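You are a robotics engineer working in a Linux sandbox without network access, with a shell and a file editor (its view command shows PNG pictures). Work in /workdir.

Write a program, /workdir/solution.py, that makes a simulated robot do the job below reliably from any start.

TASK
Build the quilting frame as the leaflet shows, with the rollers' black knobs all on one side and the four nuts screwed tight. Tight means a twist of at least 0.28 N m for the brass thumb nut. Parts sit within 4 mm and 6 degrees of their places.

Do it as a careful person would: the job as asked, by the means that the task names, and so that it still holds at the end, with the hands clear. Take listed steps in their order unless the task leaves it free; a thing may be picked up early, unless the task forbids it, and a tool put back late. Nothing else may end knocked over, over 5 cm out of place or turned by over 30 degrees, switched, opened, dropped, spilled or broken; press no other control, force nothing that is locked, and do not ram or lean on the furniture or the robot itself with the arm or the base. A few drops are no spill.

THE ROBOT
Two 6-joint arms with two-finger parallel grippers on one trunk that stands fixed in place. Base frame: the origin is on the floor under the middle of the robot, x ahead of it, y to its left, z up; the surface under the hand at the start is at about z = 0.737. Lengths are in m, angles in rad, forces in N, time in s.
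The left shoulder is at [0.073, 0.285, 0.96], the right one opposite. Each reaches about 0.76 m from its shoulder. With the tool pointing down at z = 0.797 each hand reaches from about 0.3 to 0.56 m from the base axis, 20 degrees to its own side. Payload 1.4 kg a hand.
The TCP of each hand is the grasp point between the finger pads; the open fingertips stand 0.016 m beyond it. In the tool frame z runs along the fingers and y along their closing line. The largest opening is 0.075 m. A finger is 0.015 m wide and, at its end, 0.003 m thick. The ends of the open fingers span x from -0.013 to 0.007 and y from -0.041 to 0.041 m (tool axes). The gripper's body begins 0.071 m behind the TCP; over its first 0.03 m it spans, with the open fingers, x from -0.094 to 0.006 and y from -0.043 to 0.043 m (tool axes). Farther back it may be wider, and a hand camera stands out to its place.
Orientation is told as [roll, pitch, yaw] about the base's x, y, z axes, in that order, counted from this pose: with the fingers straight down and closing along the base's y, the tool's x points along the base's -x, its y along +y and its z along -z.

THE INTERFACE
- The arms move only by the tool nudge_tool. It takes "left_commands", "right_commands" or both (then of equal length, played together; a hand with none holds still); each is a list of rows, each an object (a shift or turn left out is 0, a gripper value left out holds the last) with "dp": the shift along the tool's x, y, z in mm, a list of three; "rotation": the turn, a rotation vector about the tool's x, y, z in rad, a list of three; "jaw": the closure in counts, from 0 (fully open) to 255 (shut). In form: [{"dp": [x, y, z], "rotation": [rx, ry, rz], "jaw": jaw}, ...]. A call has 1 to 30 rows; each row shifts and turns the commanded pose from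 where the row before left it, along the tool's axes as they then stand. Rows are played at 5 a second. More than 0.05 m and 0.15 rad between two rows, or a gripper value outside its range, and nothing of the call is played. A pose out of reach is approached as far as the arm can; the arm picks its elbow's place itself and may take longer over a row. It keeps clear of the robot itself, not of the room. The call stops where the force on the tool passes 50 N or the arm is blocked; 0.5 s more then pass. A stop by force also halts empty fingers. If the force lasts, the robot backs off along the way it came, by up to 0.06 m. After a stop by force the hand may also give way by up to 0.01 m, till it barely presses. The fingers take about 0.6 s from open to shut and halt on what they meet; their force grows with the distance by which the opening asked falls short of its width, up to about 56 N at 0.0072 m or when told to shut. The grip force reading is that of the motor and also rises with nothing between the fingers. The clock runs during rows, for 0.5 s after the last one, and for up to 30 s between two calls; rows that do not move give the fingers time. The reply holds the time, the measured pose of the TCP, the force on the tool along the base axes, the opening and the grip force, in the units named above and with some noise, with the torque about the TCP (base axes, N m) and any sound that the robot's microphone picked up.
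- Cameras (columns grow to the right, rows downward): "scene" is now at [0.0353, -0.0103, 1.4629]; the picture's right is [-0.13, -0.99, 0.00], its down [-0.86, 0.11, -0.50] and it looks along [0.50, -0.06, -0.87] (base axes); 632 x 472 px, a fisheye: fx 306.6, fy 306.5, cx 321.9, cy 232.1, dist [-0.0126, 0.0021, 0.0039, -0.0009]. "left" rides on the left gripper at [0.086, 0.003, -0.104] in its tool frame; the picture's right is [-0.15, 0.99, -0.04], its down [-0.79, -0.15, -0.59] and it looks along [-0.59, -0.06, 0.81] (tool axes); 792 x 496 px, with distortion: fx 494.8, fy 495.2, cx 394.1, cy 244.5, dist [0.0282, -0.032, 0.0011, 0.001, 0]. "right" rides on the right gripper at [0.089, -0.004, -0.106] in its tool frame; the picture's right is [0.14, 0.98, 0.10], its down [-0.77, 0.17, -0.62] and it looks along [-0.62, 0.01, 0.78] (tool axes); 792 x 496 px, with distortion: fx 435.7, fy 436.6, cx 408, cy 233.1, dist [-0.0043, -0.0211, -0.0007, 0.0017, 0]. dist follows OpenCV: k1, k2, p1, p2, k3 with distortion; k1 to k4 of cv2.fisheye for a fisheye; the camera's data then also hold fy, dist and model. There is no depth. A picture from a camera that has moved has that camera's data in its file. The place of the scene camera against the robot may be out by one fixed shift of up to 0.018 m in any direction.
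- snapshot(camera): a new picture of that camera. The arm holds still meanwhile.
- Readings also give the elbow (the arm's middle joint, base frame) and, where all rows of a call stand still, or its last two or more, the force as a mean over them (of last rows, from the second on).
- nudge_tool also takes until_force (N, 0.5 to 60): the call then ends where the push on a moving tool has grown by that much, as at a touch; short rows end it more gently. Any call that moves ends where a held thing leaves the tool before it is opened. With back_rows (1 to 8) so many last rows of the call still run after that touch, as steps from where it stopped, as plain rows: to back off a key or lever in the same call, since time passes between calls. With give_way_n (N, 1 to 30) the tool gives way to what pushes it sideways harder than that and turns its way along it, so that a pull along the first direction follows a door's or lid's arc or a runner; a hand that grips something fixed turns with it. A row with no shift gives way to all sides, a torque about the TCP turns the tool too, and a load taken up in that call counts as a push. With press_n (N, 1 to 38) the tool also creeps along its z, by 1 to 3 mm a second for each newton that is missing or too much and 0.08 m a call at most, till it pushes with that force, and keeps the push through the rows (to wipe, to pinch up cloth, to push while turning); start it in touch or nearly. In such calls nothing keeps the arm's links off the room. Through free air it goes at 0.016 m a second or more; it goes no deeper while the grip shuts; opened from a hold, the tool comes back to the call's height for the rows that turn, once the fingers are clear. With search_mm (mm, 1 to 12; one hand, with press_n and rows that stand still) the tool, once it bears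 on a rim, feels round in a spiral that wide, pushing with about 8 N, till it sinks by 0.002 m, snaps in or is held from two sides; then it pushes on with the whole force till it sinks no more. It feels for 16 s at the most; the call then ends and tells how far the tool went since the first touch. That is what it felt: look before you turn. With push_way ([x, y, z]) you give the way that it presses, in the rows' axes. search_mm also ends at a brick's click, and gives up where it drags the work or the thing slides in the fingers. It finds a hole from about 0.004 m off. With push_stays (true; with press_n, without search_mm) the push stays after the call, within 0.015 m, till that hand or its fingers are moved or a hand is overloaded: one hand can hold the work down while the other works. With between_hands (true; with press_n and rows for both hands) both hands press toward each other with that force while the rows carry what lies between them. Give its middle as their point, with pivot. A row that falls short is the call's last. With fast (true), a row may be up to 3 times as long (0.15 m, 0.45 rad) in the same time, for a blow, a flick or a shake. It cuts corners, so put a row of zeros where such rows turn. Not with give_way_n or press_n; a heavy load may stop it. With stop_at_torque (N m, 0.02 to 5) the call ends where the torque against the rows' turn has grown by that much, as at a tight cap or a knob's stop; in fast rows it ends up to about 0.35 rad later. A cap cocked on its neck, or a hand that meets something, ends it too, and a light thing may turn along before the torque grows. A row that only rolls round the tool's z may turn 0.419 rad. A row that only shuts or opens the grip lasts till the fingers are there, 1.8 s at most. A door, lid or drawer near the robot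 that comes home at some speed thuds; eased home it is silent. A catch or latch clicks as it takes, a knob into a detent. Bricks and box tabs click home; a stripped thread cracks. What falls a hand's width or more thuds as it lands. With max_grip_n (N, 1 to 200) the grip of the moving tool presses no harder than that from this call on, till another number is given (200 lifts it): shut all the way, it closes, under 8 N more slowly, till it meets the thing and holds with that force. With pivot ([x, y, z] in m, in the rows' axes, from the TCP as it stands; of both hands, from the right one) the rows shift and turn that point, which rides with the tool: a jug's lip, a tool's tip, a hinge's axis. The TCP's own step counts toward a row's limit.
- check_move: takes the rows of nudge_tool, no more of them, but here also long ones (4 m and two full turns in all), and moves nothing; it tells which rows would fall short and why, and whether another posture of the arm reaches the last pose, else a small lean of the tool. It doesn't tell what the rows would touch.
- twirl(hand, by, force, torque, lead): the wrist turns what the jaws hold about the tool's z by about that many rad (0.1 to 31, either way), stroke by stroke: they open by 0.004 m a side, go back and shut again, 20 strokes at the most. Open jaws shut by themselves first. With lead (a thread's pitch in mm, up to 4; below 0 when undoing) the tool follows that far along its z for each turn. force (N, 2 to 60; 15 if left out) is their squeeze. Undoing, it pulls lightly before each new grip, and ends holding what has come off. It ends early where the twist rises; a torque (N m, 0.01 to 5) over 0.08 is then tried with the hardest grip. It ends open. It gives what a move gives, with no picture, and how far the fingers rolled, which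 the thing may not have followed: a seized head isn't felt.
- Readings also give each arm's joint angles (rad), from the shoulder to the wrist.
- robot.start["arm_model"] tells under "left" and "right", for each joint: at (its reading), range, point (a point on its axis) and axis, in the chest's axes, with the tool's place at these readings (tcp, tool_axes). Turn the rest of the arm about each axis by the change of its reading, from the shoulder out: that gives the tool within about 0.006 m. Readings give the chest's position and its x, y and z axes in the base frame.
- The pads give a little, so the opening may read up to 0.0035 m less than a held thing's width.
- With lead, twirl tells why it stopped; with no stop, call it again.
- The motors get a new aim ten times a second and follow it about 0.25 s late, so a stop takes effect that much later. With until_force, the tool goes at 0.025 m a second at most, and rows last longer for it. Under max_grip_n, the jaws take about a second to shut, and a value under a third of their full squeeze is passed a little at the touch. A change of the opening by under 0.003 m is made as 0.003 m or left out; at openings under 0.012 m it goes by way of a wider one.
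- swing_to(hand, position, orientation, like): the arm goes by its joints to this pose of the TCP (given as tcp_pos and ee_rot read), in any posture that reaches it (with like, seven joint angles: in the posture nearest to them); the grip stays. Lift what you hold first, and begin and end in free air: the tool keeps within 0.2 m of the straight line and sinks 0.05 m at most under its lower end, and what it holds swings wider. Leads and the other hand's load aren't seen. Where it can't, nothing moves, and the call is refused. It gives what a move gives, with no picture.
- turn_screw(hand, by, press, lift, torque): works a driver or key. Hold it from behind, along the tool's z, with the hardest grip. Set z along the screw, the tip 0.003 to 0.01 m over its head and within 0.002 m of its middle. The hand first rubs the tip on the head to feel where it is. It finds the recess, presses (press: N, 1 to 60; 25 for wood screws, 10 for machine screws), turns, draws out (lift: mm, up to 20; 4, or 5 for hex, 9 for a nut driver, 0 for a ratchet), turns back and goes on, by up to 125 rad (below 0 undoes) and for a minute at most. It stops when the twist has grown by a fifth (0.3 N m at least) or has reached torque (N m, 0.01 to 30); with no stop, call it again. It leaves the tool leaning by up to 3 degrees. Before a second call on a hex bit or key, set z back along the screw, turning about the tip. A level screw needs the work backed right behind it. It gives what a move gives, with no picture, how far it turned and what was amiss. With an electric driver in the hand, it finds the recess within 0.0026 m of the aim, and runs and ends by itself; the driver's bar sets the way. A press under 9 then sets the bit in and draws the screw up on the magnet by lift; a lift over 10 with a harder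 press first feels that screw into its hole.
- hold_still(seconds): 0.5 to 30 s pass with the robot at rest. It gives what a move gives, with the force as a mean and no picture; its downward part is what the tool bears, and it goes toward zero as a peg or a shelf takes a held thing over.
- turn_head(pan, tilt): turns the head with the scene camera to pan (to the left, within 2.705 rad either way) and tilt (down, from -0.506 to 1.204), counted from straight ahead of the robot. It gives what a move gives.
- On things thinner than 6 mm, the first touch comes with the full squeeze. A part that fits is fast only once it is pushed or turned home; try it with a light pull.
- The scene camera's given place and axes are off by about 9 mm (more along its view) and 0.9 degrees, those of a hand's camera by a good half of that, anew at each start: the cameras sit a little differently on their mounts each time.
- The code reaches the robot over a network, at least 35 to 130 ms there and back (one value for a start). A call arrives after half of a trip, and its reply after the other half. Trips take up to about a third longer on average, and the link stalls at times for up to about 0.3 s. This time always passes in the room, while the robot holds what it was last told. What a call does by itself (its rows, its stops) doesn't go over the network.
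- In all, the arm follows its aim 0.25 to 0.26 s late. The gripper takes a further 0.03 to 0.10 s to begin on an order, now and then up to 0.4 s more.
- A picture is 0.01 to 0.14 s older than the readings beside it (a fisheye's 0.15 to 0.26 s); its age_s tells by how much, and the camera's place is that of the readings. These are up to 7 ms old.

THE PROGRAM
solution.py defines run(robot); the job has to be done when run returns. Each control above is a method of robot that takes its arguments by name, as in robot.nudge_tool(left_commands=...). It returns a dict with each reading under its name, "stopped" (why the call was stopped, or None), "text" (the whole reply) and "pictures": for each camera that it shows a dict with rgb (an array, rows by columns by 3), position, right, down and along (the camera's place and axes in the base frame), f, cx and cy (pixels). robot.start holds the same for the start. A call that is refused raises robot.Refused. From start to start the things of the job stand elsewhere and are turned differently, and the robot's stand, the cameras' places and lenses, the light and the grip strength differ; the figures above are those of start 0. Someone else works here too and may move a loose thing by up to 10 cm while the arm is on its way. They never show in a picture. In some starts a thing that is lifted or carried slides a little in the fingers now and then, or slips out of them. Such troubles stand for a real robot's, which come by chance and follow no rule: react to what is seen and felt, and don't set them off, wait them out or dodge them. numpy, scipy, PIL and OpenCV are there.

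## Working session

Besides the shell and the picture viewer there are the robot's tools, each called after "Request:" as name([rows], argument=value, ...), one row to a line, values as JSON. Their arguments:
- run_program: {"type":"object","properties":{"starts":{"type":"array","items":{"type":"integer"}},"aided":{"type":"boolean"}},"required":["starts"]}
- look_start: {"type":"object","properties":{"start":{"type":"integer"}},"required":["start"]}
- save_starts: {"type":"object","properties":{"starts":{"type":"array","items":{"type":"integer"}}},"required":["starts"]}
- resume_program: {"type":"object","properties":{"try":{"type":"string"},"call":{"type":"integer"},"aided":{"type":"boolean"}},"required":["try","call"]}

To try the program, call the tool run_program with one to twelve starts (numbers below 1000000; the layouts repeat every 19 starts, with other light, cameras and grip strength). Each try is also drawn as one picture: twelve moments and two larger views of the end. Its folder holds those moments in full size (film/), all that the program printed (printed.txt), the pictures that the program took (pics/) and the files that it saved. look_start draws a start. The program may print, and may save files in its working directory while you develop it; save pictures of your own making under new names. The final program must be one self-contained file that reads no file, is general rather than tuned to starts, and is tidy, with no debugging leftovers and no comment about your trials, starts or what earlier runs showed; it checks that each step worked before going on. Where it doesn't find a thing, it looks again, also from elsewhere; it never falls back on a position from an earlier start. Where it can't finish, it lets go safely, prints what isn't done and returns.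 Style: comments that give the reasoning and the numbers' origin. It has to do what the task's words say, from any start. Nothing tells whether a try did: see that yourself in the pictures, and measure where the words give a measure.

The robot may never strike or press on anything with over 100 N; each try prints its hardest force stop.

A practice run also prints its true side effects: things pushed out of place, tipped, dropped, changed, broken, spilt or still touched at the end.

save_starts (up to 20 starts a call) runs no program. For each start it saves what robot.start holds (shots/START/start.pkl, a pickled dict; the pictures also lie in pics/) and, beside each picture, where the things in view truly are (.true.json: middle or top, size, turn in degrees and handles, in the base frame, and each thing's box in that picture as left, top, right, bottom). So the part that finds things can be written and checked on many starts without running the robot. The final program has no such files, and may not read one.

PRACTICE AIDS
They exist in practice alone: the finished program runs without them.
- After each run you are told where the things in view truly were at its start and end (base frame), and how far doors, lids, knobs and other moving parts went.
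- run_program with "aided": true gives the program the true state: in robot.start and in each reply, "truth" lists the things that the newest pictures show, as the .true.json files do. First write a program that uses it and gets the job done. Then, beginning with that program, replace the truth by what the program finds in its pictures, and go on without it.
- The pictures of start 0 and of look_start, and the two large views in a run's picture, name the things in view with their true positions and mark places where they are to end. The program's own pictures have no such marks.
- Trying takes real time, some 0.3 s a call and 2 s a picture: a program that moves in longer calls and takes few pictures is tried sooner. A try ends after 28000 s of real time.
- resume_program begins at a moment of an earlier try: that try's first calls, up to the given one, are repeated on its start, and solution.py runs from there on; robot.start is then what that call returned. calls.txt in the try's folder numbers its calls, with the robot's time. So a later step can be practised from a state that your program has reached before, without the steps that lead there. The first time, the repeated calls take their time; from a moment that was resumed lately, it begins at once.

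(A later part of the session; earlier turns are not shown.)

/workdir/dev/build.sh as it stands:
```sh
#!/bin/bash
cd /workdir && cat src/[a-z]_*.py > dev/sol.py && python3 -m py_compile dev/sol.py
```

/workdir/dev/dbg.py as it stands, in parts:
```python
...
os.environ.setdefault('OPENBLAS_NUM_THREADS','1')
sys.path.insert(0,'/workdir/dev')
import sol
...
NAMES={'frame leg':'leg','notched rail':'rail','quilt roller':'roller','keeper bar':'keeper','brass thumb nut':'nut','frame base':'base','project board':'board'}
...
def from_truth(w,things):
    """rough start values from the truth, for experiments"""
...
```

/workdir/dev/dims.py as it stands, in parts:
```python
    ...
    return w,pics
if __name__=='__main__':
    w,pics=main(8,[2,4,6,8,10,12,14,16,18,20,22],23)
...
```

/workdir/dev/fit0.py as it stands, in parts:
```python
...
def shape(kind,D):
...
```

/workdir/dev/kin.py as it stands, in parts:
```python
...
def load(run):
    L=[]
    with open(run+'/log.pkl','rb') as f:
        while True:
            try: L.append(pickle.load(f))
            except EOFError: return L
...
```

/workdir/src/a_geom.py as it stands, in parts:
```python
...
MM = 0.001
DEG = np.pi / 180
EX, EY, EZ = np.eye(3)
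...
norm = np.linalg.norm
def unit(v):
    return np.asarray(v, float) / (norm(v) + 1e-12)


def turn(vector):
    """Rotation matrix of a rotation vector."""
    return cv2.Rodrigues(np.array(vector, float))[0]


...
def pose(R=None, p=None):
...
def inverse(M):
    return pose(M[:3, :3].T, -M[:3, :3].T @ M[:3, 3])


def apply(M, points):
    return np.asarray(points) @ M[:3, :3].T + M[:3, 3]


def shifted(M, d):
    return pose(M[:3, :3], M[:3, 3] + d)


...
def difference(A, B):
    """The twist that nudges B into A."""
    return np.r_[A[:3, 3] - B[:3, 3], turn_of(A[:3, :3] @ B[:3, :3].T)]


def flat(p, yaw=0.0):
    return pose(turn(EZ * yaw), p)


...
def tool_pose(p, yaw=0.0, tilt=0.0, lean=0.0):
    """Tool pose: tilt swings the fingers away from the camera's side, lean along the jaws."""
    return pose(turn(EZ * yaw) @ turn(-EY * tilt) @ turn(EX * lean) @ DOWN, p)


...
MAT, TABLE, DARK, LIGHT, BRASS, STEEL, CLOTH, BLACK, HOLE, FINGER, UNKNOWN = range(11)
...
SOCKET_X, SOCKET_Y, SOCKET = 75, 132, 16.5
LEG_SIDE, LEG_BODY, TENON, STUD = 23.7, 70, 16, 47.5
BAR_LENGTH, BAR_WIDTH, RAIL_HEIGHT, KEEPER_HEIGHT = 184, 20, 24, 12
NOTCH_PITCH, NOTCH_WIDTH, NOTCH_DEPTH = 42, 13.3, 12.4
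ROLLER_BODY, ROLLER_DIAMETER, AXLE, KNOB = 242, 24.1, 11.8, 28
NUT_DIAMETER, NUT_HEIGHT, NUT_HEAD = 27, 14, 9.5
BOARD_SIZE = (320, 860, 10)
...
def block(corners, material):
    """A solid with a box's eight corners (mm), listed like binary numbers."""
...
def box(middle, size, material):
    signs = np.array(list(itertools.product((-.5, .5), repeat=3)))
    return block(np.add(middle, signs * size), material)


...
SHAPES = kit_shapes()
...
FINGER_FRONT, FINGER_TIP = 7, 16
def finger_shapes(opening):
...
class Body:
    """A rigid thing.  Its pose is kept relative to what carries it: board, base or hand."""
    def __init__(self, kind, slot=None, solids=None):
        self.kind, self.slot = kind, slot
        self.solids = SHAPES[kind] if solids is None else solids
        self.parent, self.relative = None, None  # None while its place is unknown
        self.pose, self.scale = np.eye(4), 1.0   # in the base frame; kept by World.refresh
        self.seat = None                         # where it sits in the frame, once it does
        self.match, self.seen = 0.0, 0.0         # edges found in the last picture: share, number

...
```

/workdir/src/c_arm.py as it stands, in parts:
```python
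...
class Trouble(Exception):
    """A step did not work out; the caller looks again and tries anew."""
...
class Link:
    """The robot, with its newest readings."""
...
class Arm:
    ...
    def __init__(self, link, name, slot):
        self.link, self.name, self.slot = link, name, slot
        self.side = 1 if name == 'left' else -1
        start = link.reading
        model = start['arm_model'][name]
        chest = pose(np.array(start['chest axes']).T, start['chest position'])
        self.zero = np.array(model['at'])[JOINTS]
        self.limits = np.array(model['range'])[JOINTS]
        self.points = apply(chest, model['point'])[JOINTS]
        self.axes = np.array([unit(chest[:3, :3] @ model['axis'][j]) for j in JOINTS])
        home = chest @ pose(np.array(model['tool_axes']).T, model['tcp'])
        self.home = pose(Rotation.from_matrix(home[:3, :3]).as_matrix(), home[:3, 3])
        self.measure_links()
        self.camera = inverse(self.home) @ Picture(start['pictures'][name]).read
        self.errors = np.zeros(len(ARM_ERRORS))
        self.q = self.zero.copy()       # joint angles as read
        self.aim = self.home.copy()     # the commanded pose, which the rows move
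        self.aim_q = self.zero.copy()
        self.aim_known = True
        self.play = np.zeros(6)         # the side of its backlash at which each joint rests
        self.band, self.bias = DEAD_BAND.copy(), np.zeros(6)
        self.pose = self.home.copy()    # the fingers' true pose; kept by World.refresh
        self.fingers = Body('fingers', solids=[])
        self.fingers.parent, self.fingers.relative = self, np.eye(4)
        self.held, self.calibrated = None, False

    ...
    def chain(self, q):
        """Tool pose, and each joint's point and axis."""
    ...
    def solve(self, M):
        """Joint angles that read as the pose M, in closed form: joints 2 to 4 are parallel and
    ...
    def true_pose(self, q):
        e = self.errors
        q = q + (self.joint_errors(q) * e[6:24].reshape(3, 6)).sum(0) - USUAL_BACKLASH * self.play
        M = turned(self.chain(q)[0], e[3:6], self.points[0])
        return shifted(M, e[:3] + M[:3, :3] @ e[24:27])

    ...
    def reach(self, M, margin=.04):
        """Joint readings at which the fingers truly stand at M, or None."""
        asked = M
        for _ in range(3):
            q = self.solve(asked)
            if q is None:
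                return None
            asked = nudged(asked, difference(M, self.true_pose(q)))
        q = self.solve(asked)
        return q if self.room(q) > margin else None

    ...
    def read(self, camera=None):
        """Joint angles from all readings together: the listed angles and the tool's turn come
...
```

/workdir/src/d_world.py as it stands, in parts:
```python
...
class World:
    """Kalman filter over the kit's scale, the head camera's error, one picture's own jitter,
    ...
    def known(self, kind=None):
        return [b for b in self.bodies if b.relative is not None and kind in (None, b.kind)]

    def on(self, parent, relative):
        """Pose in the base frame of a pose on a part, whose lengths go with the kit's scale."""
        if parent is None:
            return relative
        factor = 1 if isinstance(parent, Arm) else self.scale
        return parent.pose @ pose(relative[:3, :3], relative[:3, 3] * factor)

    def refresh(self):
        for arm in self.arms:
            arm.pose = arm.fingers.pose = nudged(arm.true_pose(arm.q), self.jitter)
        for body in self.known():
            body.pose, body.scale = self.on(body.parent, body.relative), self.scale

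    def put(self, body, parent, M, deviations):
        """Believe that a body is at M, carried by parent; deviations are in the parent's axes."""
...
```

View /workdir/pics/a.png

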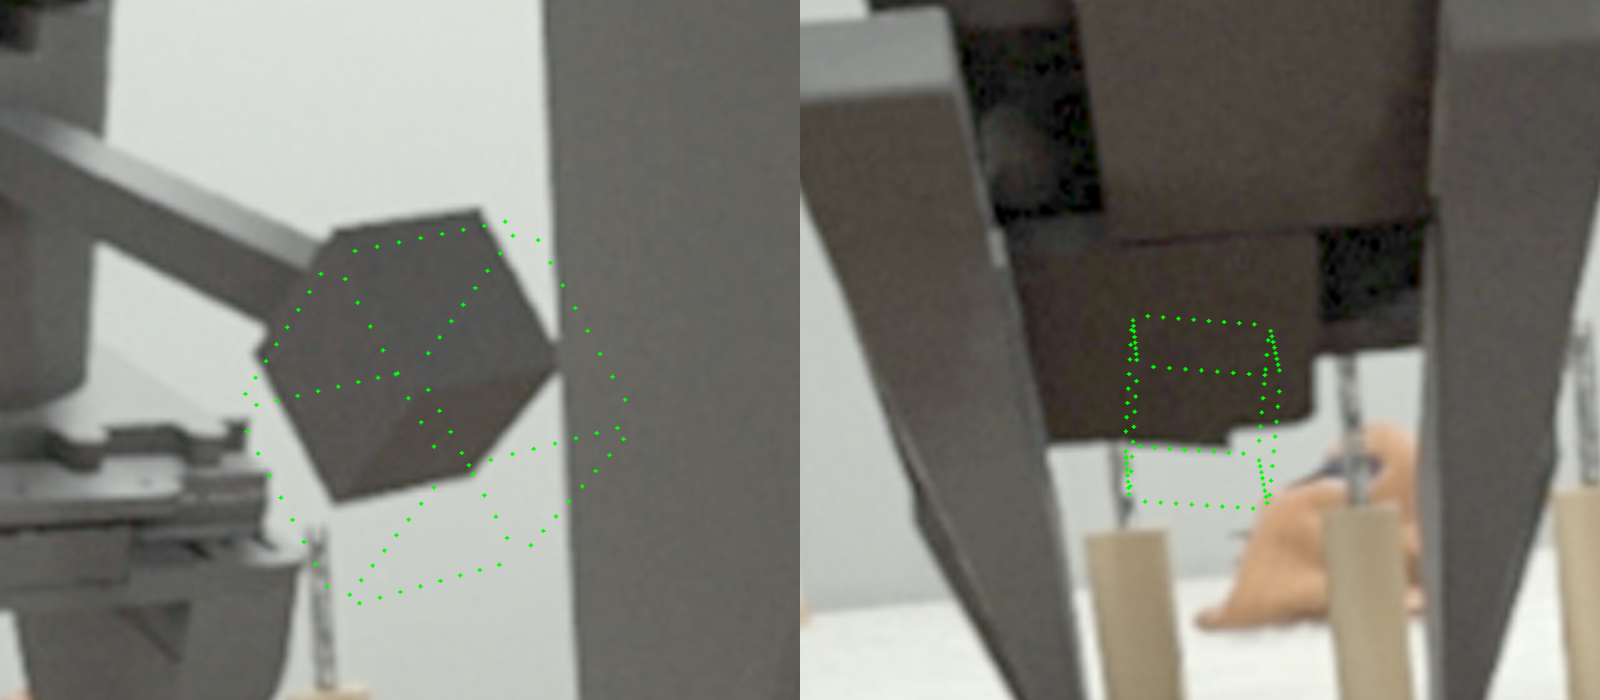

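```bash
cd /workdir; cat > src/f_plan.py <<'E'
# ------------------------------------------------------------------------------------------
# Clearance
# ------------------------------------------------------------------------------------------
def skin(corners, spacing):
    """Points all over the faces of a block."""
    C = np.reshape(corners, (2, 2, 2, 3))
    weights = []
    for axis in range(3):
        count = int(norm(np.diff(C, axis=axis), axis=3).max() / spacing) + 2
        weights.append(np.linspace([1, 0], [0, 1], count))
    grid = np.einsum('ia,jb,kc,abcx->ijkx', *weights, C)
    outer = np.ones(grid.shape[:3], bool)
    outer[1:-1, 1:-1, 1:-1] = False
    return grid[outer]


def hand_balls(arm):
    """The shut hand as balls: middles, radii, and which way each moves as the jaws open.  The
    radii hold a margin, 2 mm at the fingertips and more farther back, where errors are larger."""
    fingers = [skin(s.corners, (5 + 2 * (i % 3)) * MM) for i, s in enumerate(finger_shapes(0)[:6])]
    palm = skin(box([-44, 0, -72], [102, 86, 20], UNKNOWN).corners, 9 * MM)
    balls = [[-44, 0, z, 36 if z > -170 else 55] for z in range(-100, -261, -20)]   # motors
    balls += [[x, arm.side * x / 15, -120, 7] for x in range(-10, 81, 10)]          # camera's stalk
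    balls += [[90, arm.side * 6, -121, 13], [*apply(arm.camera, [0, 0, -.015]) / MM, 9]]
    balls = np.array(balls) * MM
    points = np.vstack([*fingers, palm, balls[:, :3]])
    radii = np.r_[np.zeros(len(points) - len(balls)), balls[:, 3]]
    sides = np.concatenate([np.full(len(f), 1 if i > 2 else -1) for i, f in enumerate(fingers)])
    return (points, radii + 2 * MM + .03 * norm(points - EZ * FINGER_TIP * MM, axis=1),
            np.r_[sides, np.zeros(len(points) - len(sides))])


SKINS = {kind: np.vstack([skin(box(s.middle / MM, 2 * s.half / MM, UNKNOWN).corners, 10 * MM)
                          for s in solids if s.material != HOLE])
         for kind, solids in SHAPES.items() if kind != 'board'}


def box_distance(points, middle, half, axis=None):
    """Signed distance to a box, or to the cylinder about one of its axes."""
    d = abs(points - middle)
    if axis is None:
        d = d - half
    else:
        d = np.c_[d[:, axis] - half[axis], np.hypot(d[:, axis - 1], d[:, axis - 2]) - half[axis - 1]]
    return np.sqrt((d.clip(0) ** 2).sum(1)) + d.max(1).clip(None, 0)


def segment_distance(points, a, b):
    share = np.clip((points - a) @ (b - a) / ((b - a) @ (b - a)), 0, 1)
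    return norm(points - a - share[:, None] * (b - a), axis=1)


# ------------------------------------------------------------------------------------------
# Planning
# ------------------------------------------------------------------------------------------
FAR = .04  # clearances beyond this make no difference


class Grip:
    """The tool's pose on a part, the width between the pads, and the opening to come with."""

    def __init__(self, relative, width, opening, cost):
        self.relative, self.width, self.opening, self.cost = relative, width, opening, cost


class Place:
    """Where a part can be put: on a parent, entered from so many mm above."""

    def __init__(self, kind, parent, relative, entry=0, supports=()):
        self.kind, self.parent, self.relative = kind, parent, relative
        self.entry, self.supports = entry, supports
        self.part = None


def symmetries(kind):
    """The turns of a part about its origin that make no difference to the frame."""
    round_about = np.arange(24) * 15 * DEG
    vectors = dict(leg=np.outer(round_about[::6], EZ), rail=[0 * EZ, np.pi * EZ],
                   keeper=[0 * EZ, np.pi * EZ, np.pi * EX, np.pi * EY],
                   roller=np.outer(round_about, EX), nut=np.outer(round_about, EZ))[kind]
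    return [pose(turn(v)) for v in vectors]


def pinches(kind):
    """Where pads can take a part: closing line, middle (mm), width, room to add, and cost."""
    angles = np.arange(12) * 15 * DEG
    if kind == 'leg':
        return ([(way, [0, 0, z], LEG_SIDE, 22, (66 - z) / 100) for way in (EX, EY) for z in (66, 60, 52)]
                + [(turn(a * EZ) @ EX, [0, 0, LEG_BODY + 22], 7.5, 24, 1.0) for a in angles])
    if kind == 'roller':
        return [(turn(a * EX) @ EY, [x, 0, 0], ROLLER_DIAMETER, 13, abs(x - 8) / 60)
                for a in angles for x in (-32, 8, 48)]
    if kind == 'nut':
        return ([(turn(a * EZ) @ EX, [0, 0, 0], NUT_DIAMETER, 18, 0) for a in angles]
                + [(EZ, [0, 0, 0], NUT_HEIGHT, 18, 1.0)])
    height = RAIL_HEIGHT if kind == 'rail' else KEEPER_HEIGHT
    found = [(way, [x, 0, 0], width, room, (x / 40) ** 2 + 6 / room - .3) for x in (-55, -21, 0, 21, 55)
             for way, width in ((EY, BAR_WIDTH), (EZ, height)) for room in (20, 9)]
    if kind == 'rail':  # by a tooth, the fingers in two notches: for a rail that lies far and crosswise
        found += [(EX, [x, 0, 0], NOTCH_PITCH - NOTCH_WIDTH, 9, 1.5) for x in (-21, 21)]
    return found


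class Planner:
    """Chooses arms, grips and ways so that all is in reach and nothing gets touched."""

    def __init__(self, world):
        self.world = world
        self.balls = {arm: hand_balls(arm) for arm in world.arms}

    def gap(self, points, radii, skip=()):
        """Least distance from some balls to the parts, the table, the leaflet and the robot's deck."""
        w = self.world
        local = apply(inverse(w.board.pose), points)
        d = np.minimum.reduce([
            local[:, 2] + BOARD_SIZE[2] * w.mm,
            box_distance(local, [.55, 0, 0], [.3, .45, .26]),           # the leaflet stands in here
            box_distance(points, [0, 0, .82], [.165, .44, .03]) - .02,  # the robot keeps 2 cm off it
            box_distance(points, [-.04, 0, 1], [.06, .06, .6], 2)])     # the head's mast
        gap = min(FAR, (d - radii).min())
        radii = np.broadcast_to(radii, len(points))
        for body in w.known():
            if body in skip or isinstance(body.parent, Arm):
                continue
            local = apply(inverse(body.pose), points) / w.scale
            near = box_distance(local, *body.bounds) * w.scale - radii < gap
            for solid in body.solids if near.any() else ():
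                if solid.material != HOLE:
                    d = box_distance(local[near], solid.middle, solid.half, solid.axis)
                    gap = min(gap, (d * w.scale - radii[near]).min())
        return gap

    def hand_gap(self, arm, q, M, opening, skip=(), load=None):
        """Clearance of a hand at M and of its load, from all things and both arms."""
        points, radii, sides = self.balls[arm]
        points = points + np.outer(sides * opening / 2, EY)
        outer = (points[:, 2] > -.09) | (points[:, 0] > 0)  # all but the wrist itself
        if load:
            carried = apply(load.relative, SKINS[load.kind] * self.world.scale)
            points, radii = np.vstack([points, carried]), np.r_[radii, np.zeros(len(carried))]
            outer = np.r_[outer, np.ones(len(carried), bool)]
        points = apply(M, points)
        gap = self.gap(points, radii, skip)
        other = self.world.other(arm)
        own, far = arm.chain(q)[1], other.chain(other.q)[1]
        limbs = [(own[1] - .1 * EZ, own[1], .07), (own[1], own[2], .055), (far[1] - .1 * EZ, far[2], .07),
                 (far[2], far[3], .07), (far[4], other.pose[:3, 3], .08),
                 (far[5], apply(other.pose, other.camera[:3, 3]), .04)]
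        return min(gap, *((segment_distance(points[outer], a, b) - radii[outer]).min() - r for a, b, r in limbs))

    def strain(self, arm, M, rise):
        """Cost of working at M for the joints, with room to rise; infinite if out of reach."""
        if M[2, 2] > -.2 or arm.room(arm.solve(shifted(M, .03 * unit(arm.points[1] - M[:3, 3])))) < -.15:
            return np.inf
        room = arm.room(arm.reach(M))
        if room > 0 and rise:
            room = min(room, arm.room(arm.reach(shifted(M, rise * EZ))) + .03)
        return (max(0, .3 - room) / .2) ** 2 if room > .07 else np.inf

    def crowding(self, arm, M, opening, rise, skip=()):
        """Cost of the nearness of things at M and above; infinite if something is in the way."""
        q = arm.reach(M)
        gap = min(self.hand_gap(arm, q, shifted(M, h * rise * EZ), opening, skip) for h in (0, .5, 1))
        if gap < 0:
            return np.inf
        # What lies under the fingertips is always near; judge by the gap a little higher up.
        return .6 * max(0, 1 - self.hand_gap(arm, q, shifted(M, .006 * EZ), opening, skip) / .006)

    def grips(self, kind, M):
        """All grips worth trying on a part that lies at M."""
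        mm, found = self.world.mm, []
        corners = np.vstack([s.corners for s in SHAPES[kind]]) * self.world.scale
        for way, middle, width, room, cost in pinches(kind):
            middle, down = np.array(middle) * mm, -M[2, :3]
            lean = abs(down @ way)
            if lean > (.9 if kind == 'roller' else .6):
                continue
            down = unit(down - (down @ way) * way)
            # The fingertips end 3 mm short of the part's underside, or of a notch's floor.
            extent = (corners - middle) * ([0, 1, 1] if kind in ('rail', 'keeper', 'roller') else 1)
            floor = (NOTCH_DEPTH - RAIL_HEIGHT / 2) * mm if way is EX and kind == 'rail' else (extent @ down).max()
            depth = min(floor - 3 * MM, 9 * MM if kind == 'roller' else FINGER_TIP * MM)
            for y, tilt in itertools.product((way, -way), np.arange(-30, 76, 7.5) * DEG):
                z = turn(-y * tilt) @ down
                x = np.cross(y, z)
                lowest = FINGER_TIP * (z @ down) + max(FINGER_FRONT * (x @ down), -3 * (x @ down))
                # The pad's middle over the stretch that meets the part goes onto the part's middle.
                pad = 2 * MM * x + max(0, FINGER_TIP * MM - 2 * MM - depth) * z
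                p = middle - pad + (pad @ down + depth - lowest * MM) * down
                # A tilt of about 15 degrees lets the camera see a whole bar, and under a nut.
                found.append(Grip(pose(np.c_[x, y, z], p), width * mm, width * mm + room * MM,
                                  cost + (tilt - 15 * DEG) ** 2 + lean ** 2))
        return found

    def goals(self, place):
        M = self.world.where(place)
        return [M @ S for S in symmetries(place.kind)]

    def transfer(self, part, place, at=None, limit=np.inf):
        """The cheapest (cost, arm, grip) that takes a part to a place in one grip, or None.
        at: plan as if the part lay there."""
        actual, part.pose = part.pose, part.pose if at is None else at
        rise, options, memo = place.entry * self.world.mm + .012, [], {}

        def once(function, arm, M, *more):
            key = (function.__name__, arm.side, (M.round(3) + 0.0).tobytes(), *more)
            if key not in memo:
                memo[key] = function(arm, M, *more)
            return memo[key]

        goals = self.goals(place)
        for arm, grip in itertools.product(self.world.arms, self.grips(part.kind, part.pose)):
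            cost = grip.cost + self.strain(arm, part.pose @ grip.relative, .025)
            for goal in goals if cost < limit else ():
                options.append((cost + once(self.strain, arm, goal @ grip.relative, rise), arm, grip, goal))
        best = None
        for cost, arm, grip, goal in sorted(options, key=lambda option: option[0]):
            if cost >= limit:
                break
            cost += once(self.crowding, arm, part.pose @ grip.relative, grip.opening, .025)
            if cost < limit:
                cost += once(self.crowding, arm, goal @ grip.relative, grip.opening, rise, (part,))
            if cost < limit:
                limit, best = cost, (cost, arm, grip)
        part.pose = actual
        return best

    def strokes(self, nut_pose, skip=()):
        """How to turn a nut that ends at this pose: arm, tilt, and the yaws at which a stroke
        begins and ends.  Far studs take a tilted hand, which then swings round the stud."""
        best = (0, None, 0, 0, 0)
        for arm, tilt in itertools.product(self.world.arms, np.arange(10, 56, 5) * DEG):
            out = nut_pose[:2, 3] - arm.foot
            yaws = np.arctan2(out[1], out[0]) + np.arange(-100, 101, 5) * DEG
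            run = []
            for yaw in yaws:
                M = self.nut_grip(nut_pose, yaw, tilt)
                free = (self.strain(arm, M, .012) < 1.2
                        and self.hand_gap(arm, arm.reach(M), M, .042, skip) > 0)
                run = run + [yaw] if free else []
                if run and run[-1] - run[0] - .3 * tilt > best[0]:
                    best = (run[-1] - run[0] - .3 * tilt, arm, tilt, run[-1], run[0])
        return best[1:]

    def nut_grip(self, nut_pose, yaw, tilt):
        """The fingertips' lowest corners 3.5 mm above a nut's underside, beside its axis."""
        M = tool_pose([0, 0, 0], yaw, tilt)
        pad, corner = apply(M, np.array([[2.5, 0, 12], [FINGER_FRONT, 0, FINGER_TIP]]) * MM)
        bottom = nut_pose[:3, 3] - EZ * NUT_HEIGHT / 2 * self.world.mm
        return shifted(M, bottom - [pad[0], pad[1], corner[2] - 3.5 * MM])

    def way(self, arm, goal):
        """Joint readings that lead to a true pose clear of everything: up, across and down, no
        higher than needed, so that a part that slips has less far to fall."""
        ends = [arm.q, arm.reach(goal, .02)]
        if ends[1] is None:
            raise Trouble(f'the {arm.name} arm does not reach {goal[:3, 3].round(3)}')
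        poses = [arm.true_pose(q) for q in ends]
        best = (-np.inf, None)
        for height, inward in itertools.product((0, .1, .14, .18, .22, .27, .33), (0, .07)):
            corners = [self.raised(arm, q, M, self.world.board.pose[2, 3] + height, inward * bool(height))
                       for q, M in zip(ends, poses)]
            path, worst = self.eased(arm, [ends[0], *corners, ends[1]]), 0
            for q in path:
                M = arm.true_pose(q)
                # The arm cuts corners at speed: 25 mm to spare, less only near the ends.
                spare = min(.025, *(.25 * norm(difference(M, end) * [1, 1, 1, .15, .15, .15]) for end in poses))
                worst = min(worst, self.hand_gap(arm, q, M, arm.opening, load=arm.held) + .004 - spare)
                if worst < best[0]:
                    break
            if worst > best[0]:
                best = worst, path
            if worst >= 0:
                break
        if best[0] < -.018:
            raise Trouble(f'no free way for the {arm.name} arm')
        return best[1]

    @staticmethod
    def raised(arm, q, M, height, inward):
        """The posture with the tool lifted to a height; by the shoulder alone if out of reach."""
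        out = np.r_[M[:2, 3] - arm.foot, 0]
        rise = max(0, height - M[2, 3])
        lifted = arm.reach(shifted(M, rise * EZ - inward * unit(out) * np.sign(norm(out) - .38)))
        return q - np.eye(6)[1] * min(rise / norm(out), q[1]) if lifted is None else lifted

    @staticmethod
    def eased(arm, corners):
        """Rows through some postures, at most about 28 mm apart and shorter toward each end."""
        path = []
        for a, b in zip(corners, corners[1:]):
            length = max(norm(arm.chain(a)[0][:3, 3] - arm.chain(b)[0][:3, 3]), .25 * abs(b - a).max())
            count = int(np.ceil(length / .018))
            path += [a + (b - a) * (1 - np.cos(np.pi * (i + 1) / count)) / 2 for i in range(count)]
        return path or [corners[-1]]


E
python3 - <<'E'
s=open('/workdir/src/a_geom.py').read()
s=s.replace("""        self.parent, self.relative = None, None  # None while""","""        corners = np.vstack([s.corners for s in self.solids])
        self.bounds = (corners.max(0) + corners.min(0)) / 2, np.ptp(corners, axis=0) / 2
        self.parent, self.relative = None, None  # None while""")
s=s.replace("""        self.seat = None                         # where it sits in the frame, once it does
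""","")
open('/workdir/src/a_geom.py','w').write(s)
s=open('/workdir/src/c_arm.py').read()
s=s.replace("Body('fingers', solids=[])","Body('fingers', solids=finger_shapes(self.opening))")
s=s.replace("for _ in range(3):\n            q = self.solve(asked)","for _ in range(2):\n            q = self.solve(asked)")
open('/workdir/src/c_arm.py','w').write(s)
s=open('/workdir/src/d_world.py').read()
s=s.replace('''    def refresh(self):''','''    def other(self, arm):
        return self.arms[arm is self.arms[0]]

    def where(self, place):
        """A place's pose, moved along with the parts that it rests on."""
        offsets = [(s.part.relative - s.relative)[:3, 3] * [1, 1, 0] for s in place.supports if s.part]
        return self.on(place.parent, shifted(place.relative, np.mean(offsets or [0 * EZ], 0)))

    def refresh(self):''')
open('/workdir/src/d_world.py','w').write(s)
E
cat > src/g_job.py <<'E'
def frame_places(base):
    """The leaflet's steps.  Within a step the far places come first: the hand then never has
    to reach over what it has built."""
    def place(kind, x, y, z, entry, supports=(), yaw=0.0):
        return Place(kind, base, flat(np.array([x, y, z]) * MM, yaw), entry, supports)

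    sides, rail_top = (SOCKET_Y, -SOCKET_Y), LEG_BODY + RAIL_HEIGHT
    legs = [place('leg', x, y, 0, TENON) for x in (SOCKET_X, -SOCKET_X) for y in sides]
    rails = [place('rail', 0, y, LEG_BODY + RAIL_HEIGHT / 2, STUD, legs[i::2]) for i, y in enumerate(sides)]
    rollers = [place('roller', k * NOTCH_PITCH, 0, rail_top - NOTCH_DEPTH + AXLE / 2, 19, rails, -np.pi / 2)
               for k in (1, 0, -1)]
    keepers = [place('keeper', 0, y, rail_top + KEEPER_HEIGHT / 2, STUD - RAIL_HEIGHT, legs[i::2])
               for i, y in enumerate(sides)]
    nuts = [place('nut', *leg.relative[:2, 3] / MM, LEG_BODY + STUD + NUT_HEIGHT / 2 - 4.5, 4.5, [leg])
            for leg in legs]
    return legs + rails + rollers + keepers + nuts
E
dev/build.sh; cat > dev/plantest.py <<'E'
import sys; sys.path.insert(0,'/workdir/dev')
from dbg import *
import json
def world(s):
    st=pickle.load(open('/workdir/shots/%d/start.pkl'%s,'rb')); w=World(Link(type('r',(),{'start':st})))
    T={}
    for f in glob.glob('/workdir/shots/%d/pics/*.true.json'%s):
        j=json.load(open(f)); j=j if isinstance(j,list) else j['things']
        for t in j: T[(t['name'],tuple(t['centre']))]=t
    T=[t for t in T.values() if t['name'] in NAMES]
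    from_truth(w,T)
    return w,T,st
def park(w):
    for a in w.arms: a.q=a.reach(tool_pose([.25,a.side*.5,.97],a.side*.8,0))
    w.refresh()
if __name__=='__main__':
  for s in map(int,sys.argv[1:]):
    w,T,st=world(s); park(w); P=Planner(w); t0=time.time(); print('== start',s,w.board.pose[:3,3]*1000); done=[]; out=''
    for pl in frame_places(w.base):
        best=None; cand=[b for b in w.known(pl.kind) if b not in done]
        for b in cand:
            r=P.transfer(b,pl,limit=best[0] if best else np.inf)
            if r: best=(*r,b)
        if best:
            c,a,g,b=best; M=b.pose@g.relative; out+=' %s:%s%.1f/t%d/w%d'%(pl.kind[:3],a.name[0],c,np.arccos(-M[2,2])/DEG+.5,g.width*1000)
        else: out+=' %s:NONE'%pl.kind[:3]; b=cand[0] if cand else [x for x in w.bodies if x.kind==pl.kind and x not in done][0]
        w.put(b,w.base,w.where(pl),np.zeros(6)); done.append(b)
        if pl.kind=='nut':
            M=shifted(b.pose,-EZ*7*w.mm); w.put(b,w.base,M,np.zeros(6)); a,t,y0,y1=P.strokes(M)
            out+=' [D%d %s t%d %d..%d]'%(min(norm(M[:2,3]-x.foot) for x in w.arms)*1000,a and a.name[0],t/DEG+.5,y0/DEG,y1/DEG)
    print(out,'%.0fs'%(time.time()-t0),flush=True)
E
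(python3 dev/plantest.py 0 1 2 3 4 5 6 7 8 9 > /tmp/a.txt 2>&1 &  python3 dev/plantest.py 10 11 12 13 14 15 16 17 18 > /tmp/b.txt 2>&1; wait); cat /tmp/a.txt /tmp/b.txt
```

```text
== start 0 [371.9  -5.7 746. ]
 leg:r0.3/t45/w22 leg:r0.0/t15/w22 leg:r0.0/t23/w22 leg:r0.0/t15/w22 rai:l0.0/t23/w19 rai:r0.0/t15/w19 rol:l0.2/t15/w22 rol:l0.2/t15/w22 rol:l0.2/t15/w22 kee:r0.5/t38/w19 kee:NONE nut:l0.0/t15/w25 [D464 l t10 76..-123] nut:r0.0/t15/w25 [D438 r t10 121..-78] nut:l0.0/t8/w25 [D334 l t10 67..-132] nut:r0.2/t8/w25 [D316 r t10 132..-67] 41s
== start 1 [538.6  45.1 740. ]
 leg:l3.1/t75/w7 leg:r0.3/t45/w23 leg:r0.8/t60/w23 leg:r0.2/t38/w23 rai:l0.1/t30/w19 rai:r3.2/t45/w28 rol:l0.2/t15/w23 rol:l0.2/t15/w23 rol:l0.2/t15/w23 kee:l0.7/t53/w19 kee:r0.4/t30/w19 nut:l0.2/t38/w26 [D596 l t45 38..-61] nut:r0.3/t45/w26 [D627 r t45 55..-14] nut:l0.0/t15/w26 [D455 l t10 83..-116] nut:r0.0/t23/w26 [D491 r t10 116..-63] 21s
== start 2 [484.9  56.  747. ]
 leg:l0.9/t68/w22 leg:r0.2/t38/w22 leg:r0.4/t53/w22 leg:r0.0/t15/w22 rai:l0.0/t15/w19 rai:r0.6/t30/w19 rol:l0.2/t15/w23 rol:l0.2/t15/w23 rol:l0.2/t15/w23 kee:NONE kee:r0.3/t23/w19 nut:l0.1/t30/w25 [D553 l t45 51..-78] nut:r0.2/t38/w25 [D566 r t45 83..-36] nut:l0.0/t15/w25 [D412 l t10 83..-116] nut:r0.0/t15/w25 [D443 r t10 131..-68] 27s
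== start 3 [471.8  56.3 759. ]
 leg:l0.9/t68/w22 leg:r0.1/t30/w22 leg:r0.4/t53/w22 leg:r0.0/t15/w22 rai:l0.0/t15/w19 rai:r0.1/t23/w19 rol:l0.2/t15/w23 rol:l0.2/t15/w23 rol:l0.2/t15/w23 kee:l0.5/t38/w19 kee:r0.3/t23/w19 nut:l0.1/t30/w25 [D537 l t40 51..-78] nut:r0.2/t38/w25 [D557 r t45 83..-36] nut:l0.0/t15/w25 [D397 l t10 83..-116] nut:r0.0/t15/w25 [D434 r t10 132..-67] 27s
== start 4 [541.3 -13.4 753. ]
 leg:r1.9/t68/w7 leg:r0.3/t45/w22 leg:r0.3/t45/w22 leg:r0.3/t45/w22 rai:l0.4/t30/w18 rai:NONE rol:l0.2/t15/w22 rol:l0.2/t15/w22 rol:l0.2/t15/w22 kee:r0.9/t53/w18 kee:r0.3/t30/w18 nut:l0.3/t45/w25 [D601 l t50 32..-67] nut:r0.3/t45/w25 [D619 r t50 61..-28] nut:l0.0/t23/w25 [D474 l t10 75..-124] nut:r0.1/t30/w25 [D482 r t10 119..-80] 21s
== start 5 [523.2 -44.3 756. ]
 leg:r1.8/t60/w7 leg:r0.2/t38/w22 leg:r0.3/t45/w22 leg:r0.1/t30/w22 rai:l0.8/t53/w19 rai:r2.1/t23/w27 rol:l0.2/t15/w23 rol:l0.2/t15/w23 rol:l0.2/t15/w23 kee:r1.0/t53/w19 kee:r0.3/t30/w19 nut:l0.3/t45/w26 [D622 l t45 13..-56] nut:r0.2/t38/w26 [D570 r t45 67..-42] nut:l0.0/t23/w26 [D485 l t15 58..-111] nut:r0.0/t15/w26 [D434 r t10 117..-82] 26s
== start 6 [483.4  56.  744. ]
 leg:l1.2/t68/w22 leg:r0.2/t38/w22 leg:r0.4/t53/w22 leg:r0.0/t23/w22 rai:l0.0/t15/w19 rai:r2.5/t15/w27 rol:l0.2/t15/w23 rol:l0.2/t15/w23 rol:l0.2/t15/w23 kee:NONE kee:r0.3/t23/w19 nut:l0.1/t30/w26 [D541 l t45 57..-82] nut:r0.2/t38/w26 [D576 r t45 78..-31] nut:l0.0/t15/w26 [D402 l t10 83..-116] nut:r0.0/t8/w26 [D447 r t10 130..-69] 28s
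== start 7 [461.   97.5 740. ]
 leg:l0.4/t53/w22 leg:r0.2/t38/w22 leg:r0.5/t53/w22 leg:r0.0/t15/w22 rai:l0.0/t15/w18 rai:r0.0/t23/w18 rol:l0.2/t15/w22 rol:l0.2/t15/w22 rol:l0.2/t15/w22 kee:l3.7/t53/w18 kee:r0.6/t30/w18 nut:l0.0/t23/w25 [D514 l t30 65..-84] nut:r0.2/t38/w25 [D567 r t50 93..-36] nut:l0.0/t15/w25 [D376 l t10 88..-111] nut:l0.0/t15/w25 [D452 l t10 57..-142] 28s
== start 8 [503.1 -24.9 755. ]
 leg:r1.4/t68/w22 leg:r0.1/t30/w22 leg:r0.3/t45/w22 leg:r0.1/t30/w22 rai:l0.1/t30/w19 rai:r2.1/t23/w27 rol:l0.2/t15/w23 rol:l0.2/t15/w23 rol:l0.2/t15/w23 kee:r0.8/t53/w19 kee:r0.3/t15/w19 nut:l0.2/t38/w26 [D589 l t45 30..-69] nut:r0.2/t38/w26 [D563 r t45 74..-45] nut:l0.0/t15/w26 [D453 l t10 74..-125] nut:r0.0/t8/w26 [D426 r t10 120..-79] 24s
== start 9 [507.4  93.1 757. ]
 leg:l0.7/t60/w22 leg:r0.3/t45/w22 leg:r0.8/t68/w22 leg:r0.0/t23/w22 rai:l0.3/t45/w18 rai:l2.3/t53/w27 rol:l0.2/t15/w22 rol:l0.2/t15/w22 rol:l0.2/t15/w22 kee:NONE kee:NONE nut:l0.2/t38/w25 [D564 l t45 51..-68] nut:r0.3/t45/w25 [D605 r t50 75..-24] nut:l0.0/t15/w25 [D423 l t10 89..-110] nut:r0.0/t23/w25 [D485 r t15 118..-51] 24s
== start 10 [537.5 126.2 744. ]
 leg:l0.8/t68/w22 leg:r0.6/t60/w22 leg:r1.8/t68/w7 leg:r0.2/t38/w22 rai:l0.0/t23/w18 rai:NONE rol:l0.2/t15/w22 rol:l0.2/t15/w22 rol:l0.2/t15/w22 kee:l2.0/t53/w18 kee:r0.5/t38/w18 nut:l0.2/t38/w25 [D575 l t50 55..-64] nut:l0.4/t53/w25 [D655 l t50 3..-56] nut:l0.0/t15/w25 [D437 l t10 93..-106] nut:l0.1/t30/w25 [D537 l t40 36..-103] 20s
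== start 11 [475.7 -15.  743. ]
 leg:r1.6/t60/w7 leg:r0.1/t30/w23 leg:r0.2/t38/w23 leg:r0.0/t23/w23 rai:l0.0/t23/w19 rai:r0.0/t15/w19 rol:l0.2/t15/w24 rol:l0.2/t15/w24 rol:l0.2/t15/w24 kee:l0.6/t45/w19 kee:r0.3/t15/w19 nut:l0.2/t38/w26 [D564 l t45 40..-79] nut:r0.1/t30/w26 [D539 r t45 85..-54] nut:l0.0/t15/w26 [D423 l t10 74..-125] nut:r0.1/t30/w26 [D400 r t10 122..-77] 28s
== start 12 [519.8  61.5 752. ]
 leg:l2.1/t75/w7 leg:r0.3/t45/w22 leg:r0.7/t60/w22 leg:r0.1/t30/w22 rai:l0.0/t23/w19 rai:r0.2/t38/w19 rol:l0.2/t15/w22 rol:l0.2/t15/w22 rol:l0.2/t15/w22 kee:NONE kee:r0.3/t30/w19 nut:l0.2/t38/w25 [D570 l t45 43..-66] nut:r0.3/t45/w25 [D617 r t45 57..-12] nut:l0.0/t15/w25 [D432 l t10 84..-115] nut:l0.2/t38/w25 [D486 r t10 118..-61] 23s
== start 13 [483.7 134.6 754. ]
 leg:l0.6/t53/w23 leg:r0.3/t45/w23 leg:r1.0/t68/w23 leg:r0.1/t30/w23 rai:l0.0/t15/w19 rai:l0.2/t38/w19 rol:l0.2/t15/w23 rol:l0.2/t15/w23 rol:l0.2/t15/w23 kee:l0.5/t45/w19 kee:r0.4/t30/w19 nut:l0.1/t30/w26 [D530 l t40 66..-73] nut:l0.3/t45/w26 [D610 l t45 11..-68] nut:l0.0/t15/w26 [D383 l t10 94..-105] nut:l0.0/t23/w26 [D486 l t15 42..-117] 26s
== start 14 [491.7  26.7 759. ]
 leg:r1.8/t68/w7 leg:r0.2/t30/w22 leg:r0.4/t45/w22 leg:r0.0/t23/w22 rai:l0.0/t23/w18 rai:r0.3/t23/w18 rol:l0.2/t15/w22 rol:l0.2/t15/w22 rol:l0.2/t15/w22 kee:l0.9/t53/w18 kee:r0.3/t23/w18 nut:l0.2/t38/w25 [D563 l t45 44..-75] nut:r0.2/t38/w25 [D564 r t45 80..-39] nut:l0.0/t15/w25 [D426 l t10 79..-120] nut:r0.0/t8/w25 [D438 r t10 127..-72] 26s
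== start 15 [506.1 118.  746. ]
 leg:l0.6/t60/w22 leg:r0.4/t45/w22 leg:r1.1/t68/w22 leg:r0.1/t30/w22 rai:l0.1/t23/w19 rai:NONE rol:l0.2/t15/w23 rol:l0.2/t15/w23 rol:l0.2/t15/w23 kee:l1.7/t45/w19 kee:r0.4/t30/w19 nut:l0.1/t30/w25 [D556 l t45 59..-70] nut:r0.3/t45/w25 [D620 r t45 62..-7] nut:l0.0/t15/w25 [D413 l t10 92..-107] nut:l0.2/t38/w25 [D500 r t20 115..-44] 27s
== start 16 [398.  103.5 754. ]
 leg:l0.4/t53/w23 leg:r0.1/t23/w23 leg:r0.3/t45/w23 leg:r0.0/t15/w23 rai:l0.0/t15/w19 rai:r3.3/t15/w28 rol:l0.2/t15/w23 rol:l0.2/t15/w23 rol:l0.2/t15/w23 kee:l0.3/t15/w19 kee:r0.3/t15/w19 nut:l0.0/t15/w26 [D445 l t10 91..-108] nut:r0.1/t30/w26 [D529 r t40 101..-38] nut:l0.0/t15/w26 [D301 l t10 86..-113] nut:l0.0/t15/w26 [D407 l t10 52..-147] 35s
== start 17 [490.4  24.9 754. ]
 leg:r1.9/t68/w7 leg:r0.2/t38/w23 leg:r0.3/t45/w23 leg:r0.1/t30/w23 rai:l0.0/t15/w19 rai:r0.1/t23/w19 rol:l0.2/t15/w23 rol:l0.2/t15/w23 rol:l0.2/t15/w23 kee:r1.8/t53/w19 kee:r0.3/t23/w19 nut:l0.1/t30/w26 [D547 l t45 50..-79] nut:r0.2/t38/w26 [D584 r t45 70..-29] nut:l0.0/t15/w26 [D408 l t10 78..-121] nut:l0.2/t38/w26 [D443 r t10 125..-74] 25s
== start 18 [403.3  41.8 748. ]
 leg:l0.4/t53/w21 leg:r0.0/t15/w21 leg:r0.2/t38/w21 leg:r0.0/t15/w21 rai:l0.2/t38/w18 rai:l0.4/t30/w18 rol:l0.2/t15/w22 rol:l0.2/t15/w22 rol:l0.2/t15/w22 kee:r2.1/t53/w18 kee:r0.3/t15/w18 nut:l0.0/t15/w25 [D480 l t10 82..-117] nut:r0.0/t15/w25 [D480 r t10 125..-74] nut:l0.0/t15/w25 [D345 l t10 77..-122] nut:l0.0/t15/w25 [D369 r t10 137..-62] 33s
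```

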